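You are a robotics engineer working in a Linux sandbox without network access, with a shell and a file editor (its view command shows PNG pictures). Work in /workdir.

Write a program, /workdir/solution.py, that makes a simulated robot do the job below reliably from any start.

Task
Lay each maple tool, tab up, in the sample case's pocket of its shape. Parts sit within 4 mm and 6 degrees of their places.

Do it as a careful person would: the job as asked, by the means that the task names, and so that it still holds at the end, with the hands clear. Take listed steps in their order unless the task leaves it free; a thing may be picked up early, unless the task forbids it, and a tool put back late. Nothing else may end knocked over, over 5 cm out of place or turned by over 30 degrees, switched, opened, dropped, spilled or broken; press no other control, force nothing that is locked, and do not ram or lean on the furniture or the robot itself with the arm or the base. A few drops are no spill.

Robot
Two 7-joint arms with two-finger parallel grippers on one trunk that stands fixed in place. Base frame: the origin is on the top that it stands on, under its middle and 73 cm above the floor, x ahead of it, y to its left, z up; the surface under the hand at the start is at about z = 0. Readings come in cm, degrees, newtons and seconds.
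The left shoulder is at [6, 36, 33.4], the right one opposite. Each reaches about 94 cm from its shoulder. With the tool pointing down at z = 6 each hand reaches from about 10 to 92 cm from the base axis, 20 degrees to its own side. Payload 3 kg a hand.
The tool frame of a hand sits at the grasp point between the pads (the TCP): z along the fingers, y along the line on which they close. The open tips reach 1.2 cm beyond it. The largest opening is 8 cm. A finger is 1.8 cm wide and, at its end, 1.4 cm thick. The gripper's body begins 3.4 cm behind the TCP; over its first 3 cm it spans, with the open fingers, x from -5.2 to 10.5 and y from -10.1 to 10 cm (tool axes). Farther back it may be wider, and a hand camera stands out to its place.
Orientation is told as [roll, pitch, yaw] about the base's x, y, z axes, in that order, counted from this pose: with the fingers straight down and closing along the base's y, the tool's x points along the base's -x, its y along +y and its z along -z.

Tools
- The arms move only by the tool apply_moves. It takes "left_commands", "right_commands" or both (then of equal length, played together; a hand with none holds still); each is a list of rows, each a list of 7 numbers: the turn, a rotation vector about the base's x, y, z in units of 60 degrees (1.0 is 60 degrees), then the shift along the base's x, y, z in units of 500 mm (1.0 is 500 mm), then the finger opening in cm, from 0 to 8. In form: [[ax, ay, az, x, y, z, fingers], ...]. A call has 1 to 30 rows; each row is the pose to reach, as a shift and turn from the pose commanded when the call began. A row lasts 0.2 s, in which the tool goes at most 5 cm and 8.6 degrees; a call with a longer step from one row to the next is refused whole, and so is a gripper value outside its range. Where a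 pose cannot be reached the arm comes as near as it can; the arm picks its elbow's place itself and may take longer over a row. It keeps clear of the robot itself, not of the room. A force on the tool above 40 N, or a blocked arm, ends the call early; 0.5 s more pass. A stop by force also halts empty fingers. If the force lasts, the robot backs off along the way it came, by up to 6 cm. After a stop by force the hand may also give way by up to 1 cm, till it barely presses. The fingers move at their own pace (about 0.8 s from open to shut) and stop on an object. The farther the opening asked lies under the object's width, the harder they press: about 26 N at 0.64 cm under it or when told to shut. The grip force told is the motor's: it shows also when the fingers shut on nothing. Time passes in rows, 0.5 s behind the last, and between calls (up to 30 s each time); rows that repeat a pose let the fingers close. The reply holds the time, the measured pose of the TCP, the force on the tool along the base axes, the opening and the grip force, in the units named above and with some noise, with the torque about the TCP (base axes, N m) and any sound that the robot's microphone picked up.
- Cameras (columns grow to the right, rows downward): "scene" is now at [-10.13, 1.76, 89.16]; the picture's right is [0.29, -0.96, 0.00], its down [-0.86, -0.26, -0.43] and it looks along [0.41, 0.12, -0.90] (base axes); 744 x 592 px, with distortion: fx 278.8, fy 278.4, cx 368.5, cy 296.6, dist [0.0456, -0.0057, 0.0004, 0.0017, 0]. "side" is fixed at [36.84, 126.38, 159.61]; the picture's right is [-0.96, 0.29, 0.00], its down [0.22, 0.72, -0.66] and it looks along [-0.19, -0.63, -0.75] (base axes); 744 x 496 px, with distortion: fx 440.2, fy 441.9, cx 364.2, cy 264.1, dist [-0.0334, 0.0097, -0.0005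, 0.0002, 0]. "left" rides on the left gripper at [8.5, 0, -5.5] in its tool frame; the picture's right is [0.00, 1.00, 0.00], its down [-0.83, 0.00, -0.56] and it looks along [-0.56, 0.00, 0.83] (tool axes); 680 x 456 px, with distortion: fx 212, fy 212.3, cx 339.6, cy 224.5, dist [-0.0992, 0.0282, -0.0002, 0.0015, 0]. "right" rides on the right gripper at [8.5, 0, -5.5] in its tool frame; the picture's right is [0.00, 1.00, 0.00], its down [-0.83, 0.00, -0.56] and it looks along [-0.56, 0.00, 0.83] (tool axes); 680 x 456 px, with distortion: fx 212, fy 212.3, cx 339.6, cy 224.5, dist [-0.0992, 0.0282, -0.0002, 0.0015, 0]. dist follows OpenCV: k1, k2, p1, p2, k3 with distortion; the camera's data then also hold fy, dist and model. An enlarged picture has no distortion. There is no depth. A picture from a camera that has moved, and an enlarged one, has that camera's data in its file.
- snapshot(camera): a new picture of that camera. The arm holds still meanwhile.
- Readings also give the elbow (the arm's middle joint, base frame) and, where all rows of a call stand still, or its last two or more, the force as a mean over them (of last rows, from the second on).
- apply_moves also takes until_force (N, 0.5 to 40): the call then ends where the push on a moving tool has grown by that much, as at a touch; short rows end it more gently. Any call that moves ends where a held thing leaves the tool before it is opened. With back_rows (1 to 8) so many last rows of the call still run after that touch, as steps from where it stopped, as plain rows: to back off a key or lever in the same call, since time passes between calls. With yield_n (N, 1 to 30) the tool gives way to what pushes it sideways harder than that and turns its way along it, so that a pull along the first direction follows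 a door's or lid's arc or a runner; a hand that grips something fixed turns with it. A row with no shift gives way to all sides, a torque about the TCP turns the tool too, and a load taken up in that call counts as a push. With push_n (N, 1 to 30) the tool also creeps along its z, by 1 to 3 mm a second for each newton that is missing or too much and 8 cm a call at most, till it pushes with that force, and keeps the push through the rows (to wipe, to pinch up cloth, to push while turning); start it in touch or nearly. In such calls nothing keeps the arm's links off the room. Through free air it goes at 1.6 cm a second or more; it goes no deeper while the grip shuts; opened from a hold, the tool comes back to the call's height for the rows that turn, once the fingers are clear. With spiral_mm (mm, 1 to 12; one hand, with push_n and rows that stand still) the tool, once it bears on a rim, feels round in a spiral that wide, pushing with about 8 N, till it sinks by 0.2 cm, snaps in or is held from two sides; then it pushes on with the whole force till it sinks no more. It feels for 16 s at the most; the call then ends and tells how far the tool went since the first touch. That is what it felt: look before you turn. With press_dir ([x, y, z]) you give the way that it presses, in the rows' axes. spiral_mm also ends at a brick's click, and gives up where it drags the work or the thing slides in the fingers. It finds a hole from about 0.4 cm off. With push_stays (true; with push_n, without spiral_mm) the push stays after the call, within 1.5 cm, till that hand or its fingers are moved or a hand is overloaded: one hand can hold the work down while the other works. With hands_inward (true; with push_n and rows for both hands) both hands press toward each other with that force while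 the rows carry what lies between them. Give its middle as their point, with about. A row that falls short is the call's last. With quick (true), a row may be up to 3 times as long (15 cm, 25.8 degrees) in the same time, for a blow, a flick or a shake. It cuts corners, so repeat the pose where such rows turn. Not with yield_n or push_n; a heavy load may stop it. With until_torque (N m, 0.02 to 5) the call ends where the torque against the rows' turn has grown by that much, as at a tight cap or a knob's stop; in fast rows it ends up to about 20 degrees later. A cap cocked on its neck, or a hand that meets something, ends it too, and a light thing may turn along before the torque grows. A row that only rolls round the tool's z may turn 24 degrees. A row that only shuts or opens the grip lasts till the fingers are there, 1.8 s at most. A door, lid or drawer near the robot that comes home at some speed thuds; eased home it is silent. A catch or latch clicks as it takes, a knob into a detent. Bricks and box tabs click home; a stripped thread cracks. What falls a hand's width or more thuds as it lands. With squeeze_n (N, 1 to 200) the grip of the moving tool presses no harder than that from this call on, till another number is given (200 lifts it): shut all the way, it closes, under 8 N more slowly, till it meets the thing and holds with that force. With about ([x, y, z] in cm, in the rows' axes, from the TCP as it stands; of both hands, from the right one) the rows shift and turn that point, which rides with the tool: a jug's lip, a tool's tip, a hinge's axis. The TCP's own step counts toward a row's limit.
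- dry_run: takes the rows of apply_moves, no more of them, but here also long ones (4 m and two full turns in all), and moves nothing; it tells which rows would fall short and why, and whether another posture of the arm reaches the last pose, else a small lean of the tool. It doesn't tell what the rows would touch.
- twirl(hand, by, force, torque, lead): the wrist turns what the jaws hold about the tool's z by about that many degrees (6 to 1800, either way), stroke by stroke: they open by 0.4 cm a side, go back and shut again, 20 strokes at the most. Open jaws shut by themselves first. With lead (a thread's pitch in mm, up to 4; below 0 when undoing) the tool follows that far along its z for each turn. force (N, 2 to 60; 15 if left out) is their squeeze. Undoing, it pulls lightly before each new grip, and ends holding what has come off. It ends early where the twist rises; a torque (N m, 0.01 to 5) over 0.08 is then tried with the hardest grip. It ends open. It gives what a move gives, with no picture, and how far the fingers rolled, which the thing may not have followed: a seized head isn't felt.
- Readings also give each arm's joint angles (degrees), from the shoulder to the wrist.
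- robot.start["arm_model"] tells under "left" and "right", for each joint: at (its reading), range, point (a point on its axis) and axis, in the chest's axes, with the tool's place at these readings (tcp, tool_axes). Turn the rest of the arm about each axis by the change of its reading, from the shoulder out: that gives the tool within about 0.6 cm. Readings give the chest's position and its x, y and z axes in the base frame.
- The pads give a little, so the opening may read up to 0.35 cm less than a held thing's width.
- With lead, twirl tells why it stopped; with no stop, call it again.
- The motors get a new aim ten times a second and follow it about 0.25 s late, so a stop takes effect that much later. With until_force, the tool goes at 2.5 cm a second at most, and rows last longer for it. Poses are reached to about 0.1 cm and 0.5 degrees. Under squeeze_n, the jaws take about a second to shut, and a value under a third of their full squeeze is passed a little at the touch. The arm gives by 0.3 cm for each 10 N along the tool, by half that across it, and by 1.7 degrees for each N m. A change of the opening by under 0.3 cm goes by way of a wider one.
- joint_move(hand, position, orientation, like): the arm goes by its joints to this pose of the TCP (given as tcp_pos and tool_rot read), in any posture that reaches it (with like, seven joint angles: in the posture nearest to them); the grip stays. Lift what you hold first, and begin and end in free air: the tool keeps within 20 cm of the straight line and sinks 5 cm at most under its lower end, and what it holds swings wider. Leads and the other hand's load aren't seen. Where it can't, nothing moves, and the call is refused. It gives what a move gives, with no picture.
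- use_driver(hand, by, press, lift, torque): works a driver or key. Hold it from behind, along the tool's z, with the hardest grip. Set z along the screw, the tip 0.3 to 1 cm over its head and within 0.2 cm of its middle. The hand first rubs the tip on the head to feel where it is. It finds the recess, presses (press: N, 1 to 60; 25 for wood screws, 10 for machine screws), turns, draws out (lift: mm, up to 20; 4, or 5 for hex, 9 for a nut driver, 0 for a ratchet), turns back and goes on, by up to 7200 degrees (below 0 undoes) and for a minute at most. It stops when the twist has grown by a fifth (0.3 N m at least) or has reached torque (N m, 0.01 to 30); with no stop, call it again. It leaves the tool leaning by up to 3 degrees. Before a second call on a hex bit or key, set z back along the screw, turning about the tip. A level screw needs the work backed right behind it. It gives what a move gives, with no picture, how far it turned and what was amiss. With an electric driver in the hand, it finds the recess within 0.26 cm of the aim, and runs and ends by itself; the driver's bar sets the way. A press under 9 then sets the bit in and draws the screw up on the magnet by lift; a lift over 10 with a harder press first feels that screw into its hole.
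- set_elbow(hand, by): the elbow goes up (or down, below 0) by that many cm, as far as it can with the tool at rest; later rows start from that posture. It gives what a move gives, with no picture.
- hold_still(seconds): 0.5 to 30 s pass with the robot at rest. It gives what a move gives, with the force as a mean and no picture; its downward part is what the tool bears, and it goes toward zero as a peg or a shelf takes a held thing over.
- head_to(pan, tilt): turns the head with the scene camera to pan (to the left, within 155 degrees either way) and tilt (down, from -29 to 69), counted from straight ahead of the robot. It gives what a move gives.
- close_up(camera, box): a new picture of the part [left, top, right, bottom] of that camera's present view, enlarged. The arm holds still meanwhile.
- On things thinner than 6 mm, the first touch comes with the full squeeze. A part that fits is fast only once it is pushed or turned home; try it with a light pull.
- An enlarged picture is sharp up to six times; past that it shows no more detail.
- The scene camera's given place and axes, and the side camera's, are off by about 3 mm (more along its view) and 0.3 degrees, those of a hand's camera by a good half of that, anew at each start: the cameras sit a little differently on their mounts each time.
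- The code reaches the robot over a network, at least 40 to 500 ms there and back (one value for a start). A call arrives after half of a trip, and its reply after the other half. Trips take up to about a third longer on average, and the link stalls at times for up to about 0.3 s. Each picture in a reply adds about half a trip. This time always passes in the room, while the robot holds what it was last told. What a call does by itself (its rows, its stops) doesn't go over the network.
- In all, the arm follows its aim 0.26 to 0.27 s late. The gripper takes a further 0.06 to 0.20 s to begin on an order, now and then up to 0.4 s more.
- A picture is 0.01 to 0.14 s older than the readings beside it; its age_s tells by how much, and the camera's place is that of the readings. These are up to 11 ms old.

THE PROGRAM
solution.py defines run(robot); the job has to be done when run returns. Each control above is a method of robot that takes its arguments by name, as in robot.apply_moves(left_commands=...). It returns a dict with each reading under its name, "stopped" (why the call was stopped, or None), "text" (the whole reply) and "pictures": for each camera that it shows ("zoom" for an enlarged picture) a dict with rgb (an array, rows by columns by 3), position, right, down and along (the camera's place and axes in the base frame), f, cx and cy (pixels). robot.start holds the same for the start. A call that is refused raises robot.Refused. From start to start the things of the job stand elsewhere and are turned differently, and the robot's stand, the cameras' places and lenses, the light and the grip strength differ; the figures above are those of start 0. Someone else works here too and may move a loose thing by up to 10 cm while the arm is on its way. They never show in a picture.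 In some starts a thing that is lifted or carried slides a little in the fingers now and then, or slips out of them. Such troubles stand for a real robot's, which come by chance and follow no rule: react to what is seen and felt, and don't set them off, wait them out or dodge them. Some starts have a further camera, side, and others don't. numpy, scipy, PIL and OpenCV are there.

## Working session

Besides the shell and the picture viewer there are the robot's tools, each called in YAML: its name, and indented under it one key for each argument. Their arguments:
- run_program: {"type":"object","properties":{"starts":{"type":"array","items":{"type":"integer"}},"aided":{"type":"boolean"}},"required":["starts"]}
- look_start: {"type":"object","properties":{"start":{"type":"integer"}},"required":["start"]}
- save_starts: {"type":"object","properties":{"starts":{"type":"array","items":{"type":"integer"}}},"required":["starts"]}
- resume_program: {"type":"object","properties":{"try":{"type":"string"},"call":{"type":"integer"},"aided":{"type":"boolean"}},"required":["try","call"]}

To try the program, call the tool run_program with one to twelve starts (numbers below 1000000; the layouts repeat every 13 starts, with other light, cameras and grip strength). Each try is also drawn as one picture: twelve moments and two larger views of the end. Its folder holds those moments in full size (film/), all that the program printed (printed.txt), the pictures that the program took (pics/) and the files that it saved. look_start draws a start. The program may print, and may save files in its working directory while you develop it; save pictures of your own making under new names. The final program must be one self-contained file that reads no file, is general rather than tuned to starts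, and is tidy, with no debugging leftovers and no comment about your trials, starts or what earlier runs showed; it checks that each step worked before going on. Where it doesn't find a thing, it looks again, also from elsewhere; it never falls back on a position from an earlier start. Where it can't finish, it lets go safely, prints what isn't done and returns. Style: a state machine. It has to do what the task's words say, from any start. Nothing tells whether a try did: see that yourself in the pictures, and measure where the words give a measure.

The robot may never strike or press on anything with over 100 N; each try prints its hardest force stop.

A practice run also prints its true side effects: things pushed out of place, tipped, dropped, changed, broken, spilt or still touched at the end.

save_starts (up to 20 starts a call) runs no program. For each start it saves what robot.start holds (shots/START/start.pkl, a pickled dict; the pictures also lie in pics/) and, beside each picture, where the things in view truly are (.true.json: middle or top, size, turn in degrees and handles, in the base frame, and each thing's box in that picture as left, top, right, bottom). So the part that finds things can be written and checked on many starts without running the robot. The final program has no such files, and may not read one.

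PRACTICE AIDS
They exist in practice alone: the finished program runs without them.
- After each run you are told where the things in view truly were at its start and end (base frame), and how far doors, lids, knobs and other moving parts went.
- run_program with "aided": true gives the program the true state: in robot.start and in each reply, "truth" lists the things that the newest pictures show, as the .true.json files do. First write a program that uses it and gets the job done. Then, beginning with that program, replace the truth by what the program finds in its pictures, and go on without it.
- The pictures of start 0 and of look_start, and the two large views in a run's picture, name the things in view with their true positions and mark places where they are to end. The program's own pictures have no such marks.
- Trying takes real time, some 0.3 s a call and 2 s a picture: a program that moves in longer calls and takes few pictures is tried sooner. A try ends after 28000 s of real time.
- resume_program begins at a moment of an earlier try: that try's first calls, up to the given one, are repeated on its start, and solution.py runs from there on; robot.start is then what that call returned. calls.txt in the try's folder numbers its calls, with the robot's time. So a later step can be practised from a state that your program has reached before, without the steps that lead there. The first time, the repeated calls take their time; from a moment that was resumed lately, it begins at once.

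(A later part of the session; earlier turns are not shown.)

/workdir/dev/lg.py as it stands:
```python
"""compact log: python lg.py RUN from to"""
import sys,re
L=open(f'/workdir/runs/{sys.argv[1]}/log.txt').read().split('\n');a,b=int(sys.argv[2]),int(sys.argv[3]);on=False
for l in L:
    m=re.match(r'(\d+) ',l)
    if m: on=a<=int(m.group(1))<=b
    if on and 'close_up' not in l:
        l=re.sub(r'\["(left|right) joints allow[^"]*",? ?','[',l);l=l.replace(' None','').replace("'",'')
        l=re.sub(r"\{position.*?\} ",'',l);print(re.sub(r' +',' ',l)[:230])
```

```bash
cd /workdir && grep -E "PLAN|SETBACK|STATE (take_back|let_go|examine|search|survey)" runs/013_start4/log.txt | cut -c1-220; tail -1 runs/013_start4/log.txt; grep drift runs/013_start*/log.txt | cut -c1-120
```

```text
   # STATE survey 
   # STATE examine 
   # STATE search 
   # STATE search 
   # STATE examine 
   # PLAN stubby driver left w 0.8 gcost 2.1 slant 17 to [41.71 50.41  0.  ] [ 82.  27.  -0. 133. -55.   8.  77.] JOINTS cpu 9.5
   # PLAN stubby driver left w 4.0 gcost 3.0 slant 0 to [37.56  9.83  4.62] [-26.  11.  -0. 155.  -0.  14. -33.] level cpu 0.5
   # PLAN mallet right w 4.0 gcost 3.0 slant 0 to [40.86 -8.98  4.62] [ 57.  15.  21. 148. -18.  18. -76.] level cpu 0.2
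   # PLAN open spanner right w 4.0 gcost 8.9 slant 50 to [ 20.89 -53.99   0.  ] [  1.   7.   0. 161.   2.  62.   0.] level cpu 1.6
   # PLAN open spanner right w 4.0 gcost 6.3 slant 40 to [41.75  8.29  4.62] [-77.   1.   9. 169.  53.  45.  13.] level cpu 0.4
   # SETBACK grasp right hand would fall short: row 14, 15, 16, 17, 18, 19, 20, 21, 22 (row 14: joint 4 at its end (1 is at the shoulder); short by 2.3 cm and 220.0 degrees; another posture of the arm reaches the last po
   # STATE let_go open spanner
   # STATE survey 
   # PLAN open spanner right w 4.0 gcost 7.2 slant 50 to [41.75  8.29  4.62] [-83.   7.   8. 165.  50.  55.  10.] level cpu 1.0
   # SETBACK grasp right hand would fall short: row 13, 22 (row 13: joint 4 at its end (1 is at the shoulder); short by 2.1 cm and 226.0 degrees; another posture of the arm reaches the last pose)
   # STATE let_go open spanner
   # STATE survey 
   # PLAN open spanner right w 4.0 gcost 6.3 slant 40 to [41.75  8.29  4.62] [-77.   1.   9. 169.  54.  45.  13.] level cpu 1.0
   # SETBACK grasp right hand would fall short: row 14, 15, 16, 17, 18, 19, 20, 21, 22 (row 14: joint 4 at its end (1 is at the shoulder); short by 2.0 cm and 202.0 degrees; another posture of the arm reaches the last po
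   # STATE let_go open spanner
   # STATE survey 
   # PLAN open spanner right w 4.0 gcost 7.2 slant 50 to [41.75  8.29  4.62] [-83.   7.   8. 165.  50.  55.  10.] level cpu 1.0
   # SETBACK grasp right hand would fall short: row 14 (row 14: joint 4 at its end (1 is at the shoulder); short by 2.6 cm and 230.0 degrees; another posture of the arm reaches the last pose)
   # STATE let_go open spanner
   # STATE survey 
   # PLAN open spanner right w 4.0 gcost 6.3 slant 40 to [41.75  8.29  4.62] [-77.   1.   9. 169.  54.  45.  13.] level cpu 1.0
   # SETBACK grasp right hand would fall short: row 14, 15, 16, 17, 18, 19, 20, 21, 22 (row 14: joint 4 at its end (1 is at the shoulder); short by 2.3 cm and 217.0 degrees; another posture of the arm reaches the last po
   # STATE let_go open spanner
   # STATE survey 
   # PLAN open spanner right w 4.0 gcost 7.2 slant 50 to [41.75  8.29  4.62] [-83.   7.   8. 165.  50.  55.  10.] level cpu 1.0
   # SETBACK grasp right hand would fall short: row 14, 22 (row 14: joint 4 at its end (1 is at the shoulder); short by 2.1 cm and 225.0 degrees; another posture of the arm reaches the last pose)
   # STATE let_go open spanner
   # STATE survey 
   # PLAN open spanner right w 4.0 gcost 6.3 slant 40 to [41.75  8.29  4.62] [-77.   1.   9. 169.  54.  45.  13.] level cpu 1.0
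   # SETBACK grasp right hand would fall short: row 13 (row 13: joint 4 at its end (1 is at the shoulder); short by 2.3 cm and 220.0 degrees; another posture of the arm reaches the last pose)
   # STATE let_go open spanner
   # STATE survey 
   # PLAN open spanner right w 4.0 gcost 7.2 slant 50 to [41.75  8.29  4.62] [-83.   7.   8. 165.  50.  55.  10.] level cpu 1.0
   # SETBACK grasp right hand would fall short: row 14 (row 14: joint 4 at its end (1 is at the shoulder); short by 2.3 cm and 231.0 degrees; another posture of the arm reaches the last pose)
   # STATE let_go open spanner
   # STATE survey 
   # PLAN open spanner right w 4.0 gcost 6.3 slant 40 to [41.75  8.29  4.62] [-77.   1.   9. 169.  54.  45.  13.] level cpu 1.0
   # SETBACK grasp right hand would fall short: row 14, 15, 16, 17, 18, 19, 20, 21, 22 (row 14: joint 4 at its end (1 is at the shoulder); short by 2.6 cm and 211.0 degrees; another posture of the arm reaches the last po
   # STATE let_go open spanner
   # STATE survey 
   # PLAN ring spanner left w 0.8 gcost 0.0 slant 0 to [33.56  9.91  4.62] [  6.  14.   0. 149.   0.  17. -53.] level cpu 1.0
   # PLAN pliers left w 0.8 gcost 0.0 slant 0 to [ 34.48 -10.     4.62] [ 43.  52.  33.  88. -34.  50.  -7.] level cpu 0.8
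   # PLAN tape measure left w 0.8 gcost 3.3 slant 40 to [35.48 -0.03  4.62] [-94.  50.  76. 170. -48.  60.  59.] level cpu 0.5
   # SETBACK approach the left arm found no way to [21. 28.  7.]
   # STATE let_go tape measure
   # STATE survey 
   # PLAN tape measure right w 0.8 gcost 5.1 slant 40 to [35.48 -0.03  4.62] [36. 65. 47. 78. -9. 74. 60.] level cpu 0.5
   # PLAN magnifier right w 0.8 gcost 0.0 slant 0 to [28.57 11.01  4.62] [ -7.  13.   0. 150.   0.  16. -40.] level cpu 1.0
   # SETBACK grasp right hand would fall short: row 17, 18, 19, 20 (row 17: the arm would meet the robot's body; short by 0.3 cm and 32.0 degrees; another posture of the arm reaches the last pose)
   # STATE let_go magnifier
   # STATE survey 
   # PLAN magnifier right w 0.8 gcost 0.0 slant 0 to [28.57 11.01  4.62] [ -54.   19.   40.  148.  -36.   21. -194.] level cpu 1.0
   # PLAN plumb bob left w 0.8 gcost 2.5 slant 30 to [30.97  0.35  4.62] [-19.   1.   6. 166.  24.  42.  11.] level cpu 0.8
   # PLAN clamp left w 3.5 gcost 4.7 slant 20 to [26.39 -0.5   4.62] [-27.  -1.  -3. 167. -15.  33. -10.] level cpu 0.5
   # PLAN dusting brush left w 0.8 gcost 0.0 slant 0 to [ 30.28 -10.5    4.62] [62. 59. -0. 66.  0. 56. 53.] level cpu 1.1
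   # SETBACK seat the dusting brush does not go into its pocket
   # STATE take_back dusting brush
   # PLAN dusting brush left w 0.8 gcost 0.0 slant 0 to [ 42.44 -32.07   0.  ] [ 42.  14.  18. 138.  -7.  27. -24.] level cpu 1.1
   # PLAN dusting brush left w 0.8 gcost 0.0 slant 0 to [ 30.28 -10.5    4.62] [62. 69.  0. 47.  0. 64. -1.] level cpu 1.2
   # SETBACK grasp left hand would fall short: row 19, 20 (row 19: the arm would meet the robot's body; short by 0.1 cm and 18.0 degrees; another posture of the arm reaches the last pose)
   # STATE let_go dusting brush
   # STATE survey 
   # PLAN dusting brush right w 0.8 gcost 0.0 slant 0 to [ 30.28 -10.5    4.62] [  3.   8.   0. 160.   0.  12.  66.] level cpu 1.2
   # PLAN pocket level left w 0.8 gcost 0.0 slant 0 to [23.59 -8.9   4.62] [-12.  20.   0. 139.   0.  22.  49.] level cpu 1.6
   # PLAN angle key right w 0.8 gcost 0.8 slant 10 to [23.79 10.52  4.62] [-33.   2.   3. 166.  13.  21.  17.] level cpu 0.9
   # PLAN try square left w 0.8 gcost 0.0 slant 0 to [ 25.5  -10.8    4.62] [ 10.   7.   0. 162.   0.  11. -74.] level cpu 1.1
   # cpu 92.680616445
runs/013_start0/log.txt:   # drift [-0.4  0.1  0.3 -0.1 -0.2  0.1  0.5] elbow 0.1
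runs/013_start0/log.txt:   # drift [-0.5 -0.1  0.4  0.3  0.  -0.2 -0.3] elbow 0.1
runs/013_start0/log.txt:   # drift [-0.5  0.3  0.9  0.   0.8 -0.1 -0. ] elbow 0.2
runs/013_start0/log.txt:   # drift [ 0.1 -0.6 -0.6 -0.2 -0.4  0.6 -0.2] elbow 0.4
runs/013_start0/log.txt:   # drift [ 0.8  0.4 -0.9 -0.3  0.3  0.5 -0.3] elbow 0.2
runs/013_start0/log.txt:   # drift [-1.  -0.4  1.3  0.5 -0.  -0.7  0.1] elbow 0.3
runs/013_start0/log.txt:   # drift [-1.2 -0.4  1.3  0.3  0.9 -0.3 -0.9] elbow 0.3
runs/013_start0/log.txt:   # drift [ 3.7  0.2 -3.7 -0.2  0.9  0.1 -0.3] elbow 0.2
runs/013_start0/log.txt:   # drift [ 4.3  0.1 -4.  -0.4  0.4 -0.   0.2] elbow 0.2
runs/013_start0/log.txt:   # drift [-0.3 -0.   0.4 -0.2 -0.1  0.1 -0.2] elbow 0.1
runs/013_start0/log.txt:   # drift [ 1.7  0.1 -1.8 -0.2 -0.1  0.5 -0.5] elbow 0.2
runs/013_start0/log.txt:   # drift [-0.8 -0.2  0.7 -0.1  0.4  0.3 -0.4] elbow 0.2
runs/013_start0/log.txt:   # drift [-0.7  0.2  0.8 -0.3  0.3  0.2 -0.6] elbow 0.1
runs/013_start0/log.txt:   # drift [-0.9 -0.   0.9 -0.2 -0.3  0.3  0.2] elbow 0.2
runs/013_start0/log.txt:   # drift [ 1.6 -0.3 -1.6  0.  -0.1  0.2 -0.2] elbow 0.2
runs/013_start0/log.txt:   # drift [ 1.2  0.3 -1.2 -0.1 -0.6  0.2  0.7] elbow 0.2
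runs/013_start0/log.txt:   # drift [ 0.7 -0.2 -1.   0.4  0.9 -0.2 -0.9] elbow 0.1
runs/013_start0/log.txt:   # drift [-1.2 -0.   1.2  0.  -1.4 -0.   0.6] elbow 0.3
runs/013_start0/log.txt:   # drift [ 1.2 -0.3 -1.4 -0.   0.1  0.1 -0.7] elbow 0.2
runs/013_start0/log.txt:   # drift [ 0.9  0.5 -0.9 -0.2 -0.8  0.3  1.1] elbow 0.3
runs/013_start0/log.txt:   # drift [ 1.9 -0.1 -1.8  0.1 -0.5 -0.2  0.6] elbow 0.2
runs/013_start0/log.txt:   # drift [ 0.8 -0.8 -0.5  0.5 -0.   0.2  0.3] elbow 0.5
runs/013_start0/log.txt:   # drift [-3.2 -0.2  3.   0.3 -1.1 -0.2  0.3] elbow 0.3
runs/013_start0/log.txt:   # drift [ 4.9  0.5 -4.7 -0.3  2.3  0.4 -0.9] elbow 0.8
runs/013_start0/log.txt:   # drift [ 0.5 -0.3 -0.9  0.2  0.1 -0.1 -0.2] elbow 0.2
runs/013_start0/log.txt:   # drift [ 0.2  0.3  0.1 -0.1 -0.6 -0.3  0.8] elbow 0.2
runs/013_start0/log.txt:   # drift [-0.  -0.3  0.   0.   0.7  0.5 -1. ] elbow 0.2
runs/013_start0/log.txt:   # drift [ 0.   0.2 -0.  -0.1  0.  -0.1  0.3] elbow 0.1
runs/013_start0/log.txt:   # drift [ 0.9  0.4 -0.7 -0.2 -0.7 -0.   0.8] elbow 0.4
runs/013_start0/log.txt:   # drift [ 0.3  0.6 -0.9  0.1 -1.1 -0.5  0.1] elbow 0.4
runs/013_start4/log.txt:   # drift [ 0.4 -0.1 -0.3  0.2 -0.4 -0.1  0.3] elbow 0.1
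runs/013_start4/log.txt:   # drift [ 1.2  0.  -1.2  0.1  0.7 -0.  -0.8] elbow 0.0
runs/013_start4/log.txt:   # drift [-0.6  0.1  0.6 -0.1  0.2 -0.3 -0.2] elbow 0.1
runs/013_start4/log.txt:   # drift [-0.8 -0.1  0.8  0.   0.4  0.1 -0.5] elbow 0.0
runs/013_start4/log.txt:   # drift [-0.1  0.2 -0.1 -0.2  0.2  0.2 -0.1] elbow 0.1
runs/013_start4/log.txt:   # drift [-0.1  0.3  0.1 -0.2 -0.  -0.   0. ] elbow 0.1
runs/013_start4/log.txt:   # drift [-0.5  0.2  0.3 -0.  -0.2 -0.4  0.1] elbow 0.1
runs/013_start4/log.txt:   # drift [ 0.1  0.  -0.  -0.  -0.3  0.2  0.4] elbow 0.0
runs/013_start4/log.txt:   # drift [ 0.2 -0.3 -0.4  0.1  0.1 -0.4 -0.4] elbow 0.1
runs/013_start4/log.txt:   # drift [ 0.4 -0.1 -0.4  0.   0.3 -0.1  0.1] elbow 0.1
runs/013_start4/log.txt:   # drift [ 0.4 -0.4 -0.3 -0.2  0.   0.4 -0.2] elbow 0.2
runs/013_start4/log.txt:   # drift [-0.3  0.4 -0.   0.5 -1.9 -0.7  1.7] elbow 0.3
runs/013_start4/log.txt:   # drift [ 1.7  0.8 -2.   0.2 -1.5 -0.5  0.8] elbow 0.5
runs/013_start4/log.txt:   # drift [ 0.  -0.5 -0.2 -0.4 -0.1  0.7  0.3] elbow 0.3
runs/013_start4/log.txt:   # drift [ 1.6 -0.1 -1.8  0.1 -0.1 -0.1  0.2] elbow 0.1
runs/013_start4/log.txt:   # drift [-0.9  0.2  0.9  0.1 -0.4 -0.   0. ] elbow 0.2
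runs/013_start4/log.txt:   # drift [ 0.7  0.3 -0.7 -0.1 -0.1 -0.2  0.2] elbow 0.2
runs/013_start4/log.txt:   # drift [ 0.7 -0.2 -0.5  0.2 -0.  -0.1  0. ] elbow 0.2
runs/013_start4/log.txt:   # drift [-0.4  0.2  0.5 -0.2 -0.   0.3 -0.2] elbow 0.1
runs/013_start4/log.txt:   # drift [-0.4 -0.1  0.4  0.2 -0.2 -0.3  0.4] elbow 0.1
runs/013_start4/log.txt:   # drift [-0.7  0.2  0.8 -0.  -0.8  0.1  0.9] elbow 0.2
runs/013_start4/log.txt:   # drift [ 0.   0.  -0.1 -0.2  0.3  0.1 -0.4] elbow 0.0
runs/013_start4/log.txt:   # drift [-0.7  0.   0.7 -0.1  0.5 -0.1 -0.2] elbow 0.1
runs/013_start4/log.txt:   # drift [-0.5 -0.1  0.5 -0.   0.   0.3 -0.3] elbow 0.1
runs/013_start4/log.txt:   # drift [ 1.4 -0.1 -1.5 -0.1 -0.3  0.3  0.3] elbow 0.1
runs/013_start4/log.txt:   # drift [ 0.5 -0.2 -0.5  0.2  0.3 -0.7  0.1] elbow 0.1
runs/013_start4/log.txt:   # drift [ 1.1  0.1 -1.1 -0.   0.   0.   0.2] elbow 0.1
runs/013_start4/log.txt:   # drift [-0.8  0.2  0.8 -0.  -0.8  0.3  0.5] elbow 0.2
runs/013_start4/log.txt:   # drift [-0.  -0.2 -0.1  0.3  0.1 -0.4 -0.1] elbow 0.1
runs/013_start4/log.txt:   # drift [ 0.4  0.1 -0.4 -0.2  0.4 -0.   0.1] elbow 0.1
```

```bash
cd /workdir && grep -h "^dry" runs/013_start[04]/log.txt | grep -v "in reach" | cut -c1-200 | awk '!s[substr($0,1,60)]++' | head -20; python dev/lg.py 013_start4 1 75 | cut -c1-200
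```

```text
dry left {'rows': 22, 'last': [-0.16, -0.14, -175.11, 13.87, 49.2, 0.59, 5.75]} left hand would fall short: row 21, 22 (row 21: joint 7 at its end (1 is at the shoulder); short by 0.7 cm and 80.0 degr
dry left {'rows': 22, 'last': [-0.26, 0.01, 127.14, 1.57, -16.03, 0.64, 2.6]} left hand would fall short: row 18 (row 18: the arm would meet the robot's body; short by 0.4 cm and 218.0 degrees; anothe
dry left {'rows': 22, 'last': [0.11, 0.06, 126.1, 1.07, -15.79, 0.65, 5.75]} left hand would fall short: row 20, 21, 22 (row 20: the arm would meet the robot's body; short by 2.4 cm and 4.0 degrees; a
dry left {'rows': 22, 'last': [0.16, 0.08, -151.35, -15.77, 40.61, 0.61, 5.2]} left hand would fall short: row 19, 22 (row 19: the arm would meet the robot's body; short by 1.9 cm and 265.0 degrees; a
dry left {'rows': 22, 'last': [0.26, -0.07, -151.3, -15.67, 40.61, 0.64, 5.2]} left hand would fall short: row 19, 22 (row 19: the arm would meet the robot's body; short by 1.9 cm and 265.0 degrees; a
dry left {'rows': 22, 'last': [-0.13, 0.03, -151.2, -15.67, 40.68, 0.6, 5.2]} left hand would fall short: row 19, 22 (row 19: the arm would meet the robot's body; short by 1.9 cm and 265.0 degrees; an
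dry left {'rows': 22, 'last': [-0.08, -0.3, -151.3, -14.8, 40.44, 0.61, 5.2]} left hand would fall short: row 19 (row 19: the arm would meet the robot's body; short by 1.9 cm and 257.0 degrees; anothe
dry left {'rows': 22, 'last': [-0.0, -0.0, -151.4, -15.74, 40.59, 0.59, 5.2]} left hand would fall short: row 19, 22 (row 19: the arm would meet the robot's body; short by 1.9 cm and 265.0 degrees; an
dry left {'rows': 22, 'last': [0.13, -0.03, -151.3, -14.79, 40.39, 0.64, 5.2]} left hand would fall short: row 19 (row 19: the arm would meet the robot's body; short by 1.9 cm and 257.0 degrees; anoth
dry left {'rows': 22, 'last': [0.18, -0.41, -151.15, -15.68, 40.68, 0.59, 5.2]} left hand would fall short: row 19, 22 (row 19: the arm would meet the robot's body; short by 1.9 cm and 265.0 degrees; 
dry left {'rows': 22, 'last': [0.05, 0.2, -151.22, -14.72, 40.38, 0.62, 5.2]} left hand would fall short: row 19 (row 19: the arm would meet the robot's body; short by 1.7 cm and 262.0 degrees; anothe
dry left {'rows': 22, 'last': [0.1, -0.15, -151.35, -15.73, 40.64, 0.62, 5.2]} left hand would fall short: row 19, 22 (row 19: the arm would meet the robot's body; short by 1.6 cm and 279.0 degrees; a
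dry right {'rows': 22, 'last': [-0.01, 0.22, -48.47, 20.87, 62.42, 0.6, 5.75]} right hand would fall short: row 14, 15, 16, 17, 18, 19, 20, 21, 22 (row 14: joint 4 at its end (1 is at the shoulder); s
dry right {'rows': 22, 'last': [0.04, -0.09, -48.43, 20.77, 62.44, 0.64, 5.75]} right hand would fall short: row 13, 22 (row 13: joint 4 at its end (1 is at the shoulder); short by 2.1 cm and 226.0 de
dry right {'rows': 22, 'last': [0.1, 0.16, -48.3, 20.81, 62.42, 0.6, 5.75]} right hand would fall short: row 14, 15, 16, 17, 18, 19, 20, 21, 22 (row 14: joint 4 at its end (1 is at the shoulder); shor
dry right {'rows': 22, 'last': [0.24, 0.11, -48.23, 20.8, 62.49, 0.6, 5.75]} right hand would fall short: row 14 (row 14: joint 4 at its end (1 is at the shoulder); short by 2.6 cm and 230.0 degrees; 
dry right {'rows': 22, 'last': [-0.07, -0.03, -48.4, 20.77, 62.45, 0.6, 5.75]} right hand would fall short: row 14, 15, 16, 17, 18, 19, 20, 21, 22 (row 14: joint 4 at its end (1 is at the shoulder); s
dry right {'rows': 22, 'last': [0.18, 0.08, -48.4, 20.76, 62.51, 0.62, 5.75]} right hand would fall short: row 14, 22 (row 14: joint 4 at its end (1 is at the shoulder); short by 2.1 cm and 225.0 degr
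dry right {'rows': 22, 'last': [0.16, -0.16, -48.17, 20.8, 62.42, 0.61, 5.75]} right hand would fall short: row 13 (row 13: joint 4 at its end (1 is at the shoulder); short by 2.3 cm and 220.0 degrees
dry right {'rows': 22, 'last': [0.21, -0.13, -48.08, 20.81, 62.54, 0.62, 5.75]} right hand would fall short: row 14 (row 14: joint 4 at its end (1 is at the shoulder); short by 2.3 cm and 231.0 degree
1 1.6 apply_moves left {rows: 5, last: [0.0, 0.0, 0.0, 0.0, 0.0, 9.28, 8.0]} -> [39.15, 54.53, 38.02] [0.0, 0.0, 0.0] [-30.8, -31.8, 1.4, 142.6, 0.8, 69.3, -29.9] 8.01 [-0.3, -0.4, 0.0] []
2 3.3 apply_moves right {rows: 5, last: [0.0, 0.0, 0.0, 0.0, 0.0, 10.86, 8.0]} -> [41.05, 0.52, 37.91] [0.0, 0.0, 0.0] [40.3, -9.0, 5.6, 121.8, 0.9, 67.2, 45.4] 7.98 [-0.1, 0.0, -0.5] []
3 5.5 joint_move left -> [14.18, 82.78, 39.92] [-0.2, 0.1, 80.2] [-77.6, -14.9, -2.3, 125.0, -0.5, 70.1, 0.5] 8.01 [-0.3, -0.1, -0.2] 
4 8.3 joint_move right -> [55.48, -32.32, 38.66] [-0.3, 0.0, -26.5] [1.1, -10.9, 3.1, 122.7, 0.3, 68.3, 30.5] 7.98 [0.5, 0.1, 0.1] 
5 10.4 joint_move right -> [44.25, -65.82, 39.35] [0.0, 0.0, -53.4] [-38.8, -13.1, 0.8, 124.0, 0.2, 69.1, 15.3] 7.98 [-0.6, 0.4, -0.3] 
6 13.2 joint_move right -> [14.34, -82.79, 39.97] [-0.1, 0.2, -79.8] [-77.0, -14.8, -2.6, 124.8, -0.8, 70.2, 0.6] 7.98 [0.4, -0.4, -0.4] 
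 # STATE find_case 
7 14.3 head_to right {pan: 0, tilt: 62} -> [14.34, -82.78, 39.98] [-0.1, 0.2, -79.8] [-77.0, -14.9, -2.6, 124.8, -0.8, 70.2, 0.6] 7.98 [0.2, 0.5, -0.2] 
8 snapshot scene {} -> 
 # rim 1736 [32.17 -0.53 0.09] -90.11 mount [-0. 0. 0. -0. -0. 0.] 0.98
 # rim 362 [ 57.14 -44.39 0. ] -91.07 mount [-0. 0. 0. -0. -0. 0.] 0.54
 # STATE calibrate 
11 18.5 joint_move left -> [46.23, 63.72, 40.41] [-9.5, -11.9, 30.4] [-29.3, -18.7, -7.9, 131.0, 9.9, 57.2, -12.1] 8.01 [-0.2, 0.3, 0.0] 
12 20.7 joint_move left -> [55.32, 28.24, 41.27] [-15.4, -24.7, -15.0] [17.6, -22.0, -12.3, 136.5, 20.9, 45.3, -25.2] 8.01 [0.4, -0.1, 0.4] 
13 22.9 joint_move left -> [37.92, -2.76, 41.91] [-18.2, -37.2, -56.8] [64.4, -25.6, -16.5, 142.6, 32.2, 32.8, -38.6] 8.01 [0.3, 0.5, 0.7] 
14 24.4 joint_move left -> [34.84, 7.16, 20.09] [-6.8, -7.6, -64.2] [42.5, -12.8, 1.0, 156.2, 17.1, 33.0, -35.3] 8.01 [-1.0, 0.4, 0.7] 
15 snapshot left {} -> 
16 27.4 joint_move left -> [28.6, -10.37, 21.36] [2.0, 15.2, 171.9] [53.1, 1.3, 12.3, 139.1, -23.1, 31.7, -104.1] 8.01 [0.1, 0.7, -0.2] 
17 snapshot left {} -> 
18 31.8 joint_move left -> [36.16, -8.26, 21.86] [1.3, 13.7, -22.9] [49.9, 12.3, 4.3, 118.1, 5.7, 62.1, 27.9] 8.01 [0.0, -0.8, 0.0] 
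19 snapshot left {} -> 
20 34.8 joint_move left -> [33.64, -11.7, 14.55] [21.2, 1.7, 52.1] [58.9, 25.2, -1.6, 110.3, 10.1, 64.4, 103.1] 8.01 [0.9, -0.5, 0.2] 
21 snapshot left {} -> 
22 37.3 joint_move left -> [25.79, -12.65, 30.85] [-0.1, 30.8, 70.6] [59.6, -9.6, 5.3, 139.6, 41.5, 34.0, 103.9] 8.01 [0.0, 0.0, -0.5] 
23 39.4 joint_move left -> [47.8, -5.97, 37.66] [-23.5, 23.1, 55.7] [47.2, -5.1, -4.3, 126.8, 30.9, 34.3, 81.3] 8.01 [0.4, 0.7, 0.0] 
24 41.1 joint_move left -> [62.46, 18.6, 40.08] [-21.4, 4.7, 58.1] [21.1, -4.5, -6.0, 119.6, 13.7, 46.3, 66.2] 8.01 [0.1, 0.4, -0.4] 
25 43.6 joint_move left -> [62.86, 49.47, 42.89] [-8.6, -10.2, 63.2] [-5.3, -3.8, -7.2, 112.4, -3.3, 58.4, 51.3] 8.01 [0.3, -0.3, -0.2] 
26 45.5 joint_move left -> [42.32, 74.62, 41.47] [-1.7, -6.4, 71.2] [-44.5, -9.5, -1.8, 118.7, -1.6, 64.2, 25.5] 8.01 [0.4, -0.8, 0.7] 
27 47.5 joint_move left -> [14.23, 82.72, 39.97] [-0.1, -0.1, 79.8] [-77.3, -15.2, -2.5, 125.2, -0.6, 69.8, 0.3] 8.01 [-0.4, 0.0, 0.2] 
28 50.7 joint_move right -> [43.77, -56.62, 35.97] [-5.2, 11.0, -35.2] [-27.6, -14.5, 0.5, 128.4, -3.6, 77.6, 8.7] 7.98 [0.3, -0.6, -0.3] 
29 52.9 joint_move right -> [41.28, -21.65, 32.91] [-13.6, 20.0, 7.7] [20.1, -14.4, 5.3, 132.4, -6.0, 84.9, 16.6] 7.98 [-0.5, 0.4, -0.3] 
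30 54.3 joint_move right -> [36.05, -8.73, 21.12] [-9.8, 22.1, 12.3] [36.0, -0.3, 5.4, 135.6, 2.0, 68.8, 26.1] 7.98 [-0.9, -0.2, 1.0] 
31 snapshot right {} -> 
32 56.7 joint_move right -> [36.47, -0.08, 23.13] [3.7, 9.6, 67.7] [39.5, 0.0, 10.0, 132.6, 0.6, 57.6, -18.2] 7.98 [-0.4, 0.4, 0.5] 
33 60.9 joint_move right -> [31.79, 12.68, 20.35] [9.0, 1.8, -128.0] [57.4, 10.6, 6.7, 125.5, -14.7, 45.1, -157.3] 7.98 [0.3, 1.6, 1.1] 
34 snapshot right {} -> 
35 64.6 joint_move right -> [30.81, 12.63, 19.59] [5.5, 11.5, 130.3] [60.6, 14.7, 4.7, 118.9, -11.0, 56.9, -57.6] 7.98 [0.1, -0.5, -0.3] 
36 67.8 joint_move right -> [29.17, 12.56, 19.29] [-17.0, 11.1, 26.7] [69.2, 18.7, -3.0, 112.4, -5.7, 68.2, 40.9] 7.98 [-0.7, 0.1, -0.2] 
37 69.7 joint_move right -> [29.52, 15.26, 16.33] [-20.1, -4.1, -12.2] [69.6, 25.2, -2.3, 107.3, -6.9, 66.9, 84.1] 7.98 [-0.5, -0.6, 0.7] 
38 snapshot right {} -> 
39 74.3 joint_move right -> [33.37, 4.61, 22.13] [-3.3, 8.9, 123.1] [53.5, -0.3, 4.8, 136.7, -13.4, 45.1, -55.5] 7.98 [-0.5, -1.1, -0.6] 
40 snapshot right {} -> 
 # rim 1736 [32.46 -0. 0. ] -89.87 mount [ 0.28 0.25 -0.42 0.2 -0.11 0.03] 0.98
 # rim 1736 [32.5 0. 0. ] -90.0 mount [ 0.06 0.18 0.38 -0.1 0.01 -0.17] 0.99
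 # rim 1736 [32.48 -0. 0. ] -89.93 mount [ 0.27 0.26 -0.43 0.17 -0.11 0.11] 0.97
 # rim 1736 [32.48 -0. 0. ] -89.93 mount [ 0.09 0.17 0.41 -0.12 -0.07 -0.2 ] 0.99
41 77.9 joint_move right -> [41.93, 4.76, 35.44] [-14.5, 0.0, 119.0] [48.9, -8.2, 0.9, 128.7, -6.8, 46.1, -65.1] 7.98 [0.0, 0.5, -0.3] 
42 80.0 joint_move right -> [53.02, -9.12, 38.58] [-14.5, -3.9, 91.5] [29.9, -10.4, 0.7, 126.7, -4.7, 49.3, -57.7] 7.98 [-0.1, -1.2, -0.1] 
43 81.9 joint_move right -> [57.65, -42.34, 38.94] [-8.1, -5.7, 34.0] [-5.7, -12.0, -0.5, 126.1, -3.2, 56.4, -38.3] 7.98 [-0.4, 0.2, 0.5] 
44 84.6 joint_move right -> [42.17, -70.29, 39.37] [-3.0, -4.1, -22.9] [-42.5, -13.5, -0.4, 125.6, -1.8, 63.0, -19.2] 7.98 [0.5, -0.5, -0.4] 
45 86.4 joint_move right -> [14.27, -82.78, 40.0] [0.1, -0.1, -80.1] [-77.7, -15.1, -2.1, 125.0, -0.5, 70.0, 0.6] 7.98 [-0.2, -0.4, 0.0] 
46 snapshot scene {} -> 
 # rim 1736 [32.48 -0. 0. ] -89.93 mount [-0.27 -0.43 0.68 -0.12 -0.15 -0.12] 1.0
 # STATE survey 
48 snapshot scene {} -> 
 # rim 1736 [32.48 -0. -0. ] -89.94 mount [-0. -0. -0. 0. 0. -0.] 1.0
 # rim 362 [ 57.22 -43.54 -0. ] -90.51 mount [-0. -0. -0. 0. 0. -0.] 1.0
51 snapshot scene {} -> 
 # fit open spanner view 17 ag 0.98 seen 1.00 moved [-0.11 0.09 0. -0. 0. -0.9 ] err [-0. -0.01 0. -0. 0. 0.1 ] tilt 0
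 # fit pliers view 18 ag 1.00 seen 1.00 moved [ 0.01 -0.07 -0. 0. -0. 2.4 ] err [-0.06 0.04 -0. 0. -0. -0.1 ] tilt 0
 # fit mallet view 19 ag 1.00 seen 1.00 moved [-0.03 -0.02 0. 0. 0. -1.89] err [-0.05 -0. 0. 0. 0. -0.39] tilt 0
 # fit magnifier view 20 ag 0.99 seen 1.00 moved [ 0.08 -0.07 -0. 0. 0. 2.7 ] err [-0.08 -0.01 -0. 0. 0. -0.3 ] tilt 0
 # fit try square view 21 ag 0.99 seen 1.00 moved [ 0.16 -0.03 -0. -0. 0. -1.63] err [-0.03 -0.1 -0. -0. 0. -0.13] tilt 0
 # fit ring spanner view 22 ag 1.00 seen 1.00 moved [ 0.1 -0.07 -0. -0. 0. 1.24] err [-0.06 -0.08 -0. -0. 0. 0.24] tilt 0
 # fit stubby driver view 23 ag 1.00 seen 1.00 moved [ 0.07 0.06 -0. -0. 0. 2.56] err [-0.05 0.01 -0. -0. 0. -0.44] tilt 0
 # fit pocket level view 24 ag 0.95 seen 1.00 moved [-0.02 0.11 -0. -0. 0. 0.81] err [ -0.11 -0.08 -0. 0. 0. 179.81] tilt 0
 # fit pocket level view 24 ag 0.95 seen 1.00 moved [-0.02 0.11 -0. -0. 0. 0.81] err [-0.11 -0.08 -0. -0. 0. -0.19] tilt 0
 # fit dusting brush view 25 ag 0.99 seen 1.00 moved [-0.06 0.06 -0. -0. 0. -1.1 ] err [-0.12 0.06 -0. -0. 0. 0.4 ] tilt 0
 # fit tape measure view 26 ag 0.98 seen 1.00 moved [-0.02 -0.11 -0. 0. 0. -0.18] err [-0.11 -0.05 -0. 0. 0. -0.18] tilt 0
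 # fit plumb bob view 27 ag 0.99 seen 1.00 moved [ 0.05 0.04 0. -0. 0. 1.51] err [-0.09 -0.04 0. -0. 0. 0.51] tilt 0
 # fit plumb bob view 27 ag 0.84 seen 1.00 moved [-0.28 -0.3 0. -0. -0. 1.58] err [ -0.66 -0.64 0. 0. -0. -179.42] tilt 0
 # missing [clamp, angle key] puzzles [array([ 65. , -69.4, -0. ])]
 # STATE choose 
 # STATE examine 
65 105.5 joint_move right -> [57.92, -73.95, 22.38] [12.6, -8.7, -59.1] [-39.9, 18.0, 2.8, 115.1, 13.4, 35.0, 10.5] 7.98 [0.1, -0.4, -0.9] 
 # STATE choose 
 # STATE search 
67 111.0 joint_move right -> [31.23, -65.71, 25.09] [14.6, -23.8, 64.0] [-54.6, -6.4, -0.8, 136.6, 12.8, 75.0, -128.7] 7.98 [-0.5, 0.3, 0.2] 
68 snapshot right {} -> 
 # fit angle key view 32 ag 1.00 seen 1.00 moved [-0.03 -0.03 -0. -0. 0. 0.93] err [-0.08 0.17 -0. -0. 0. -0.07] tilt 0
 # missing [clamp] puzzles []
 # STATE choose 
 # STATE search 
70 116.7 joint_move right -> [14.23, -82.76, 39.98] [-0.2, 0.0, -80.1] [-77.0, -15.0, -2.7, 125.0, -0.9, 70.1, 0.8] 7.98 [0.6, 0.8, -0.4] 
71 121.0 joint_move left -> [44.44, 62.97, 16.95] [-40.4, -14.7, -75.9] [-34.1, 25.0, 0.1, 108.3, -2.3, 89.1, -114.4] 8.01 [0.0, 1.2, 0.1] 
72 snapshot left {} -> 
 # missing [clamp] puzzles [array([25.5, 48.8, -0. ])]
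 # STATE choose 
 # STATE examine 
74 124.6 joint_move left -> [33.25, 57.01, 13.04] [-43.0, 14.2, -34.0] [-37.0, 13.6, -1.7, 134.5, 2.2, 76.7, -68.6] 8.01 [0.4, -0.9, 0.4] 
 # fit clamp view 35 ag 0.90 seen 1.00 moved [-0.09 -0.17 -0. 0. -0. -0.73] err [ 0.01 -0.03 -0. 0. -0. 0.77] tilt 0
 # STATE choose 
 # PLAN stubby driver left w 0.8 gcost 2.1 slant 17 to [41.71 50.41 0. ] [ 82. 27. -0. 133. -55. 8. 77.] JOINTS cpu 9.5
 # STATE approach stubby driver
```

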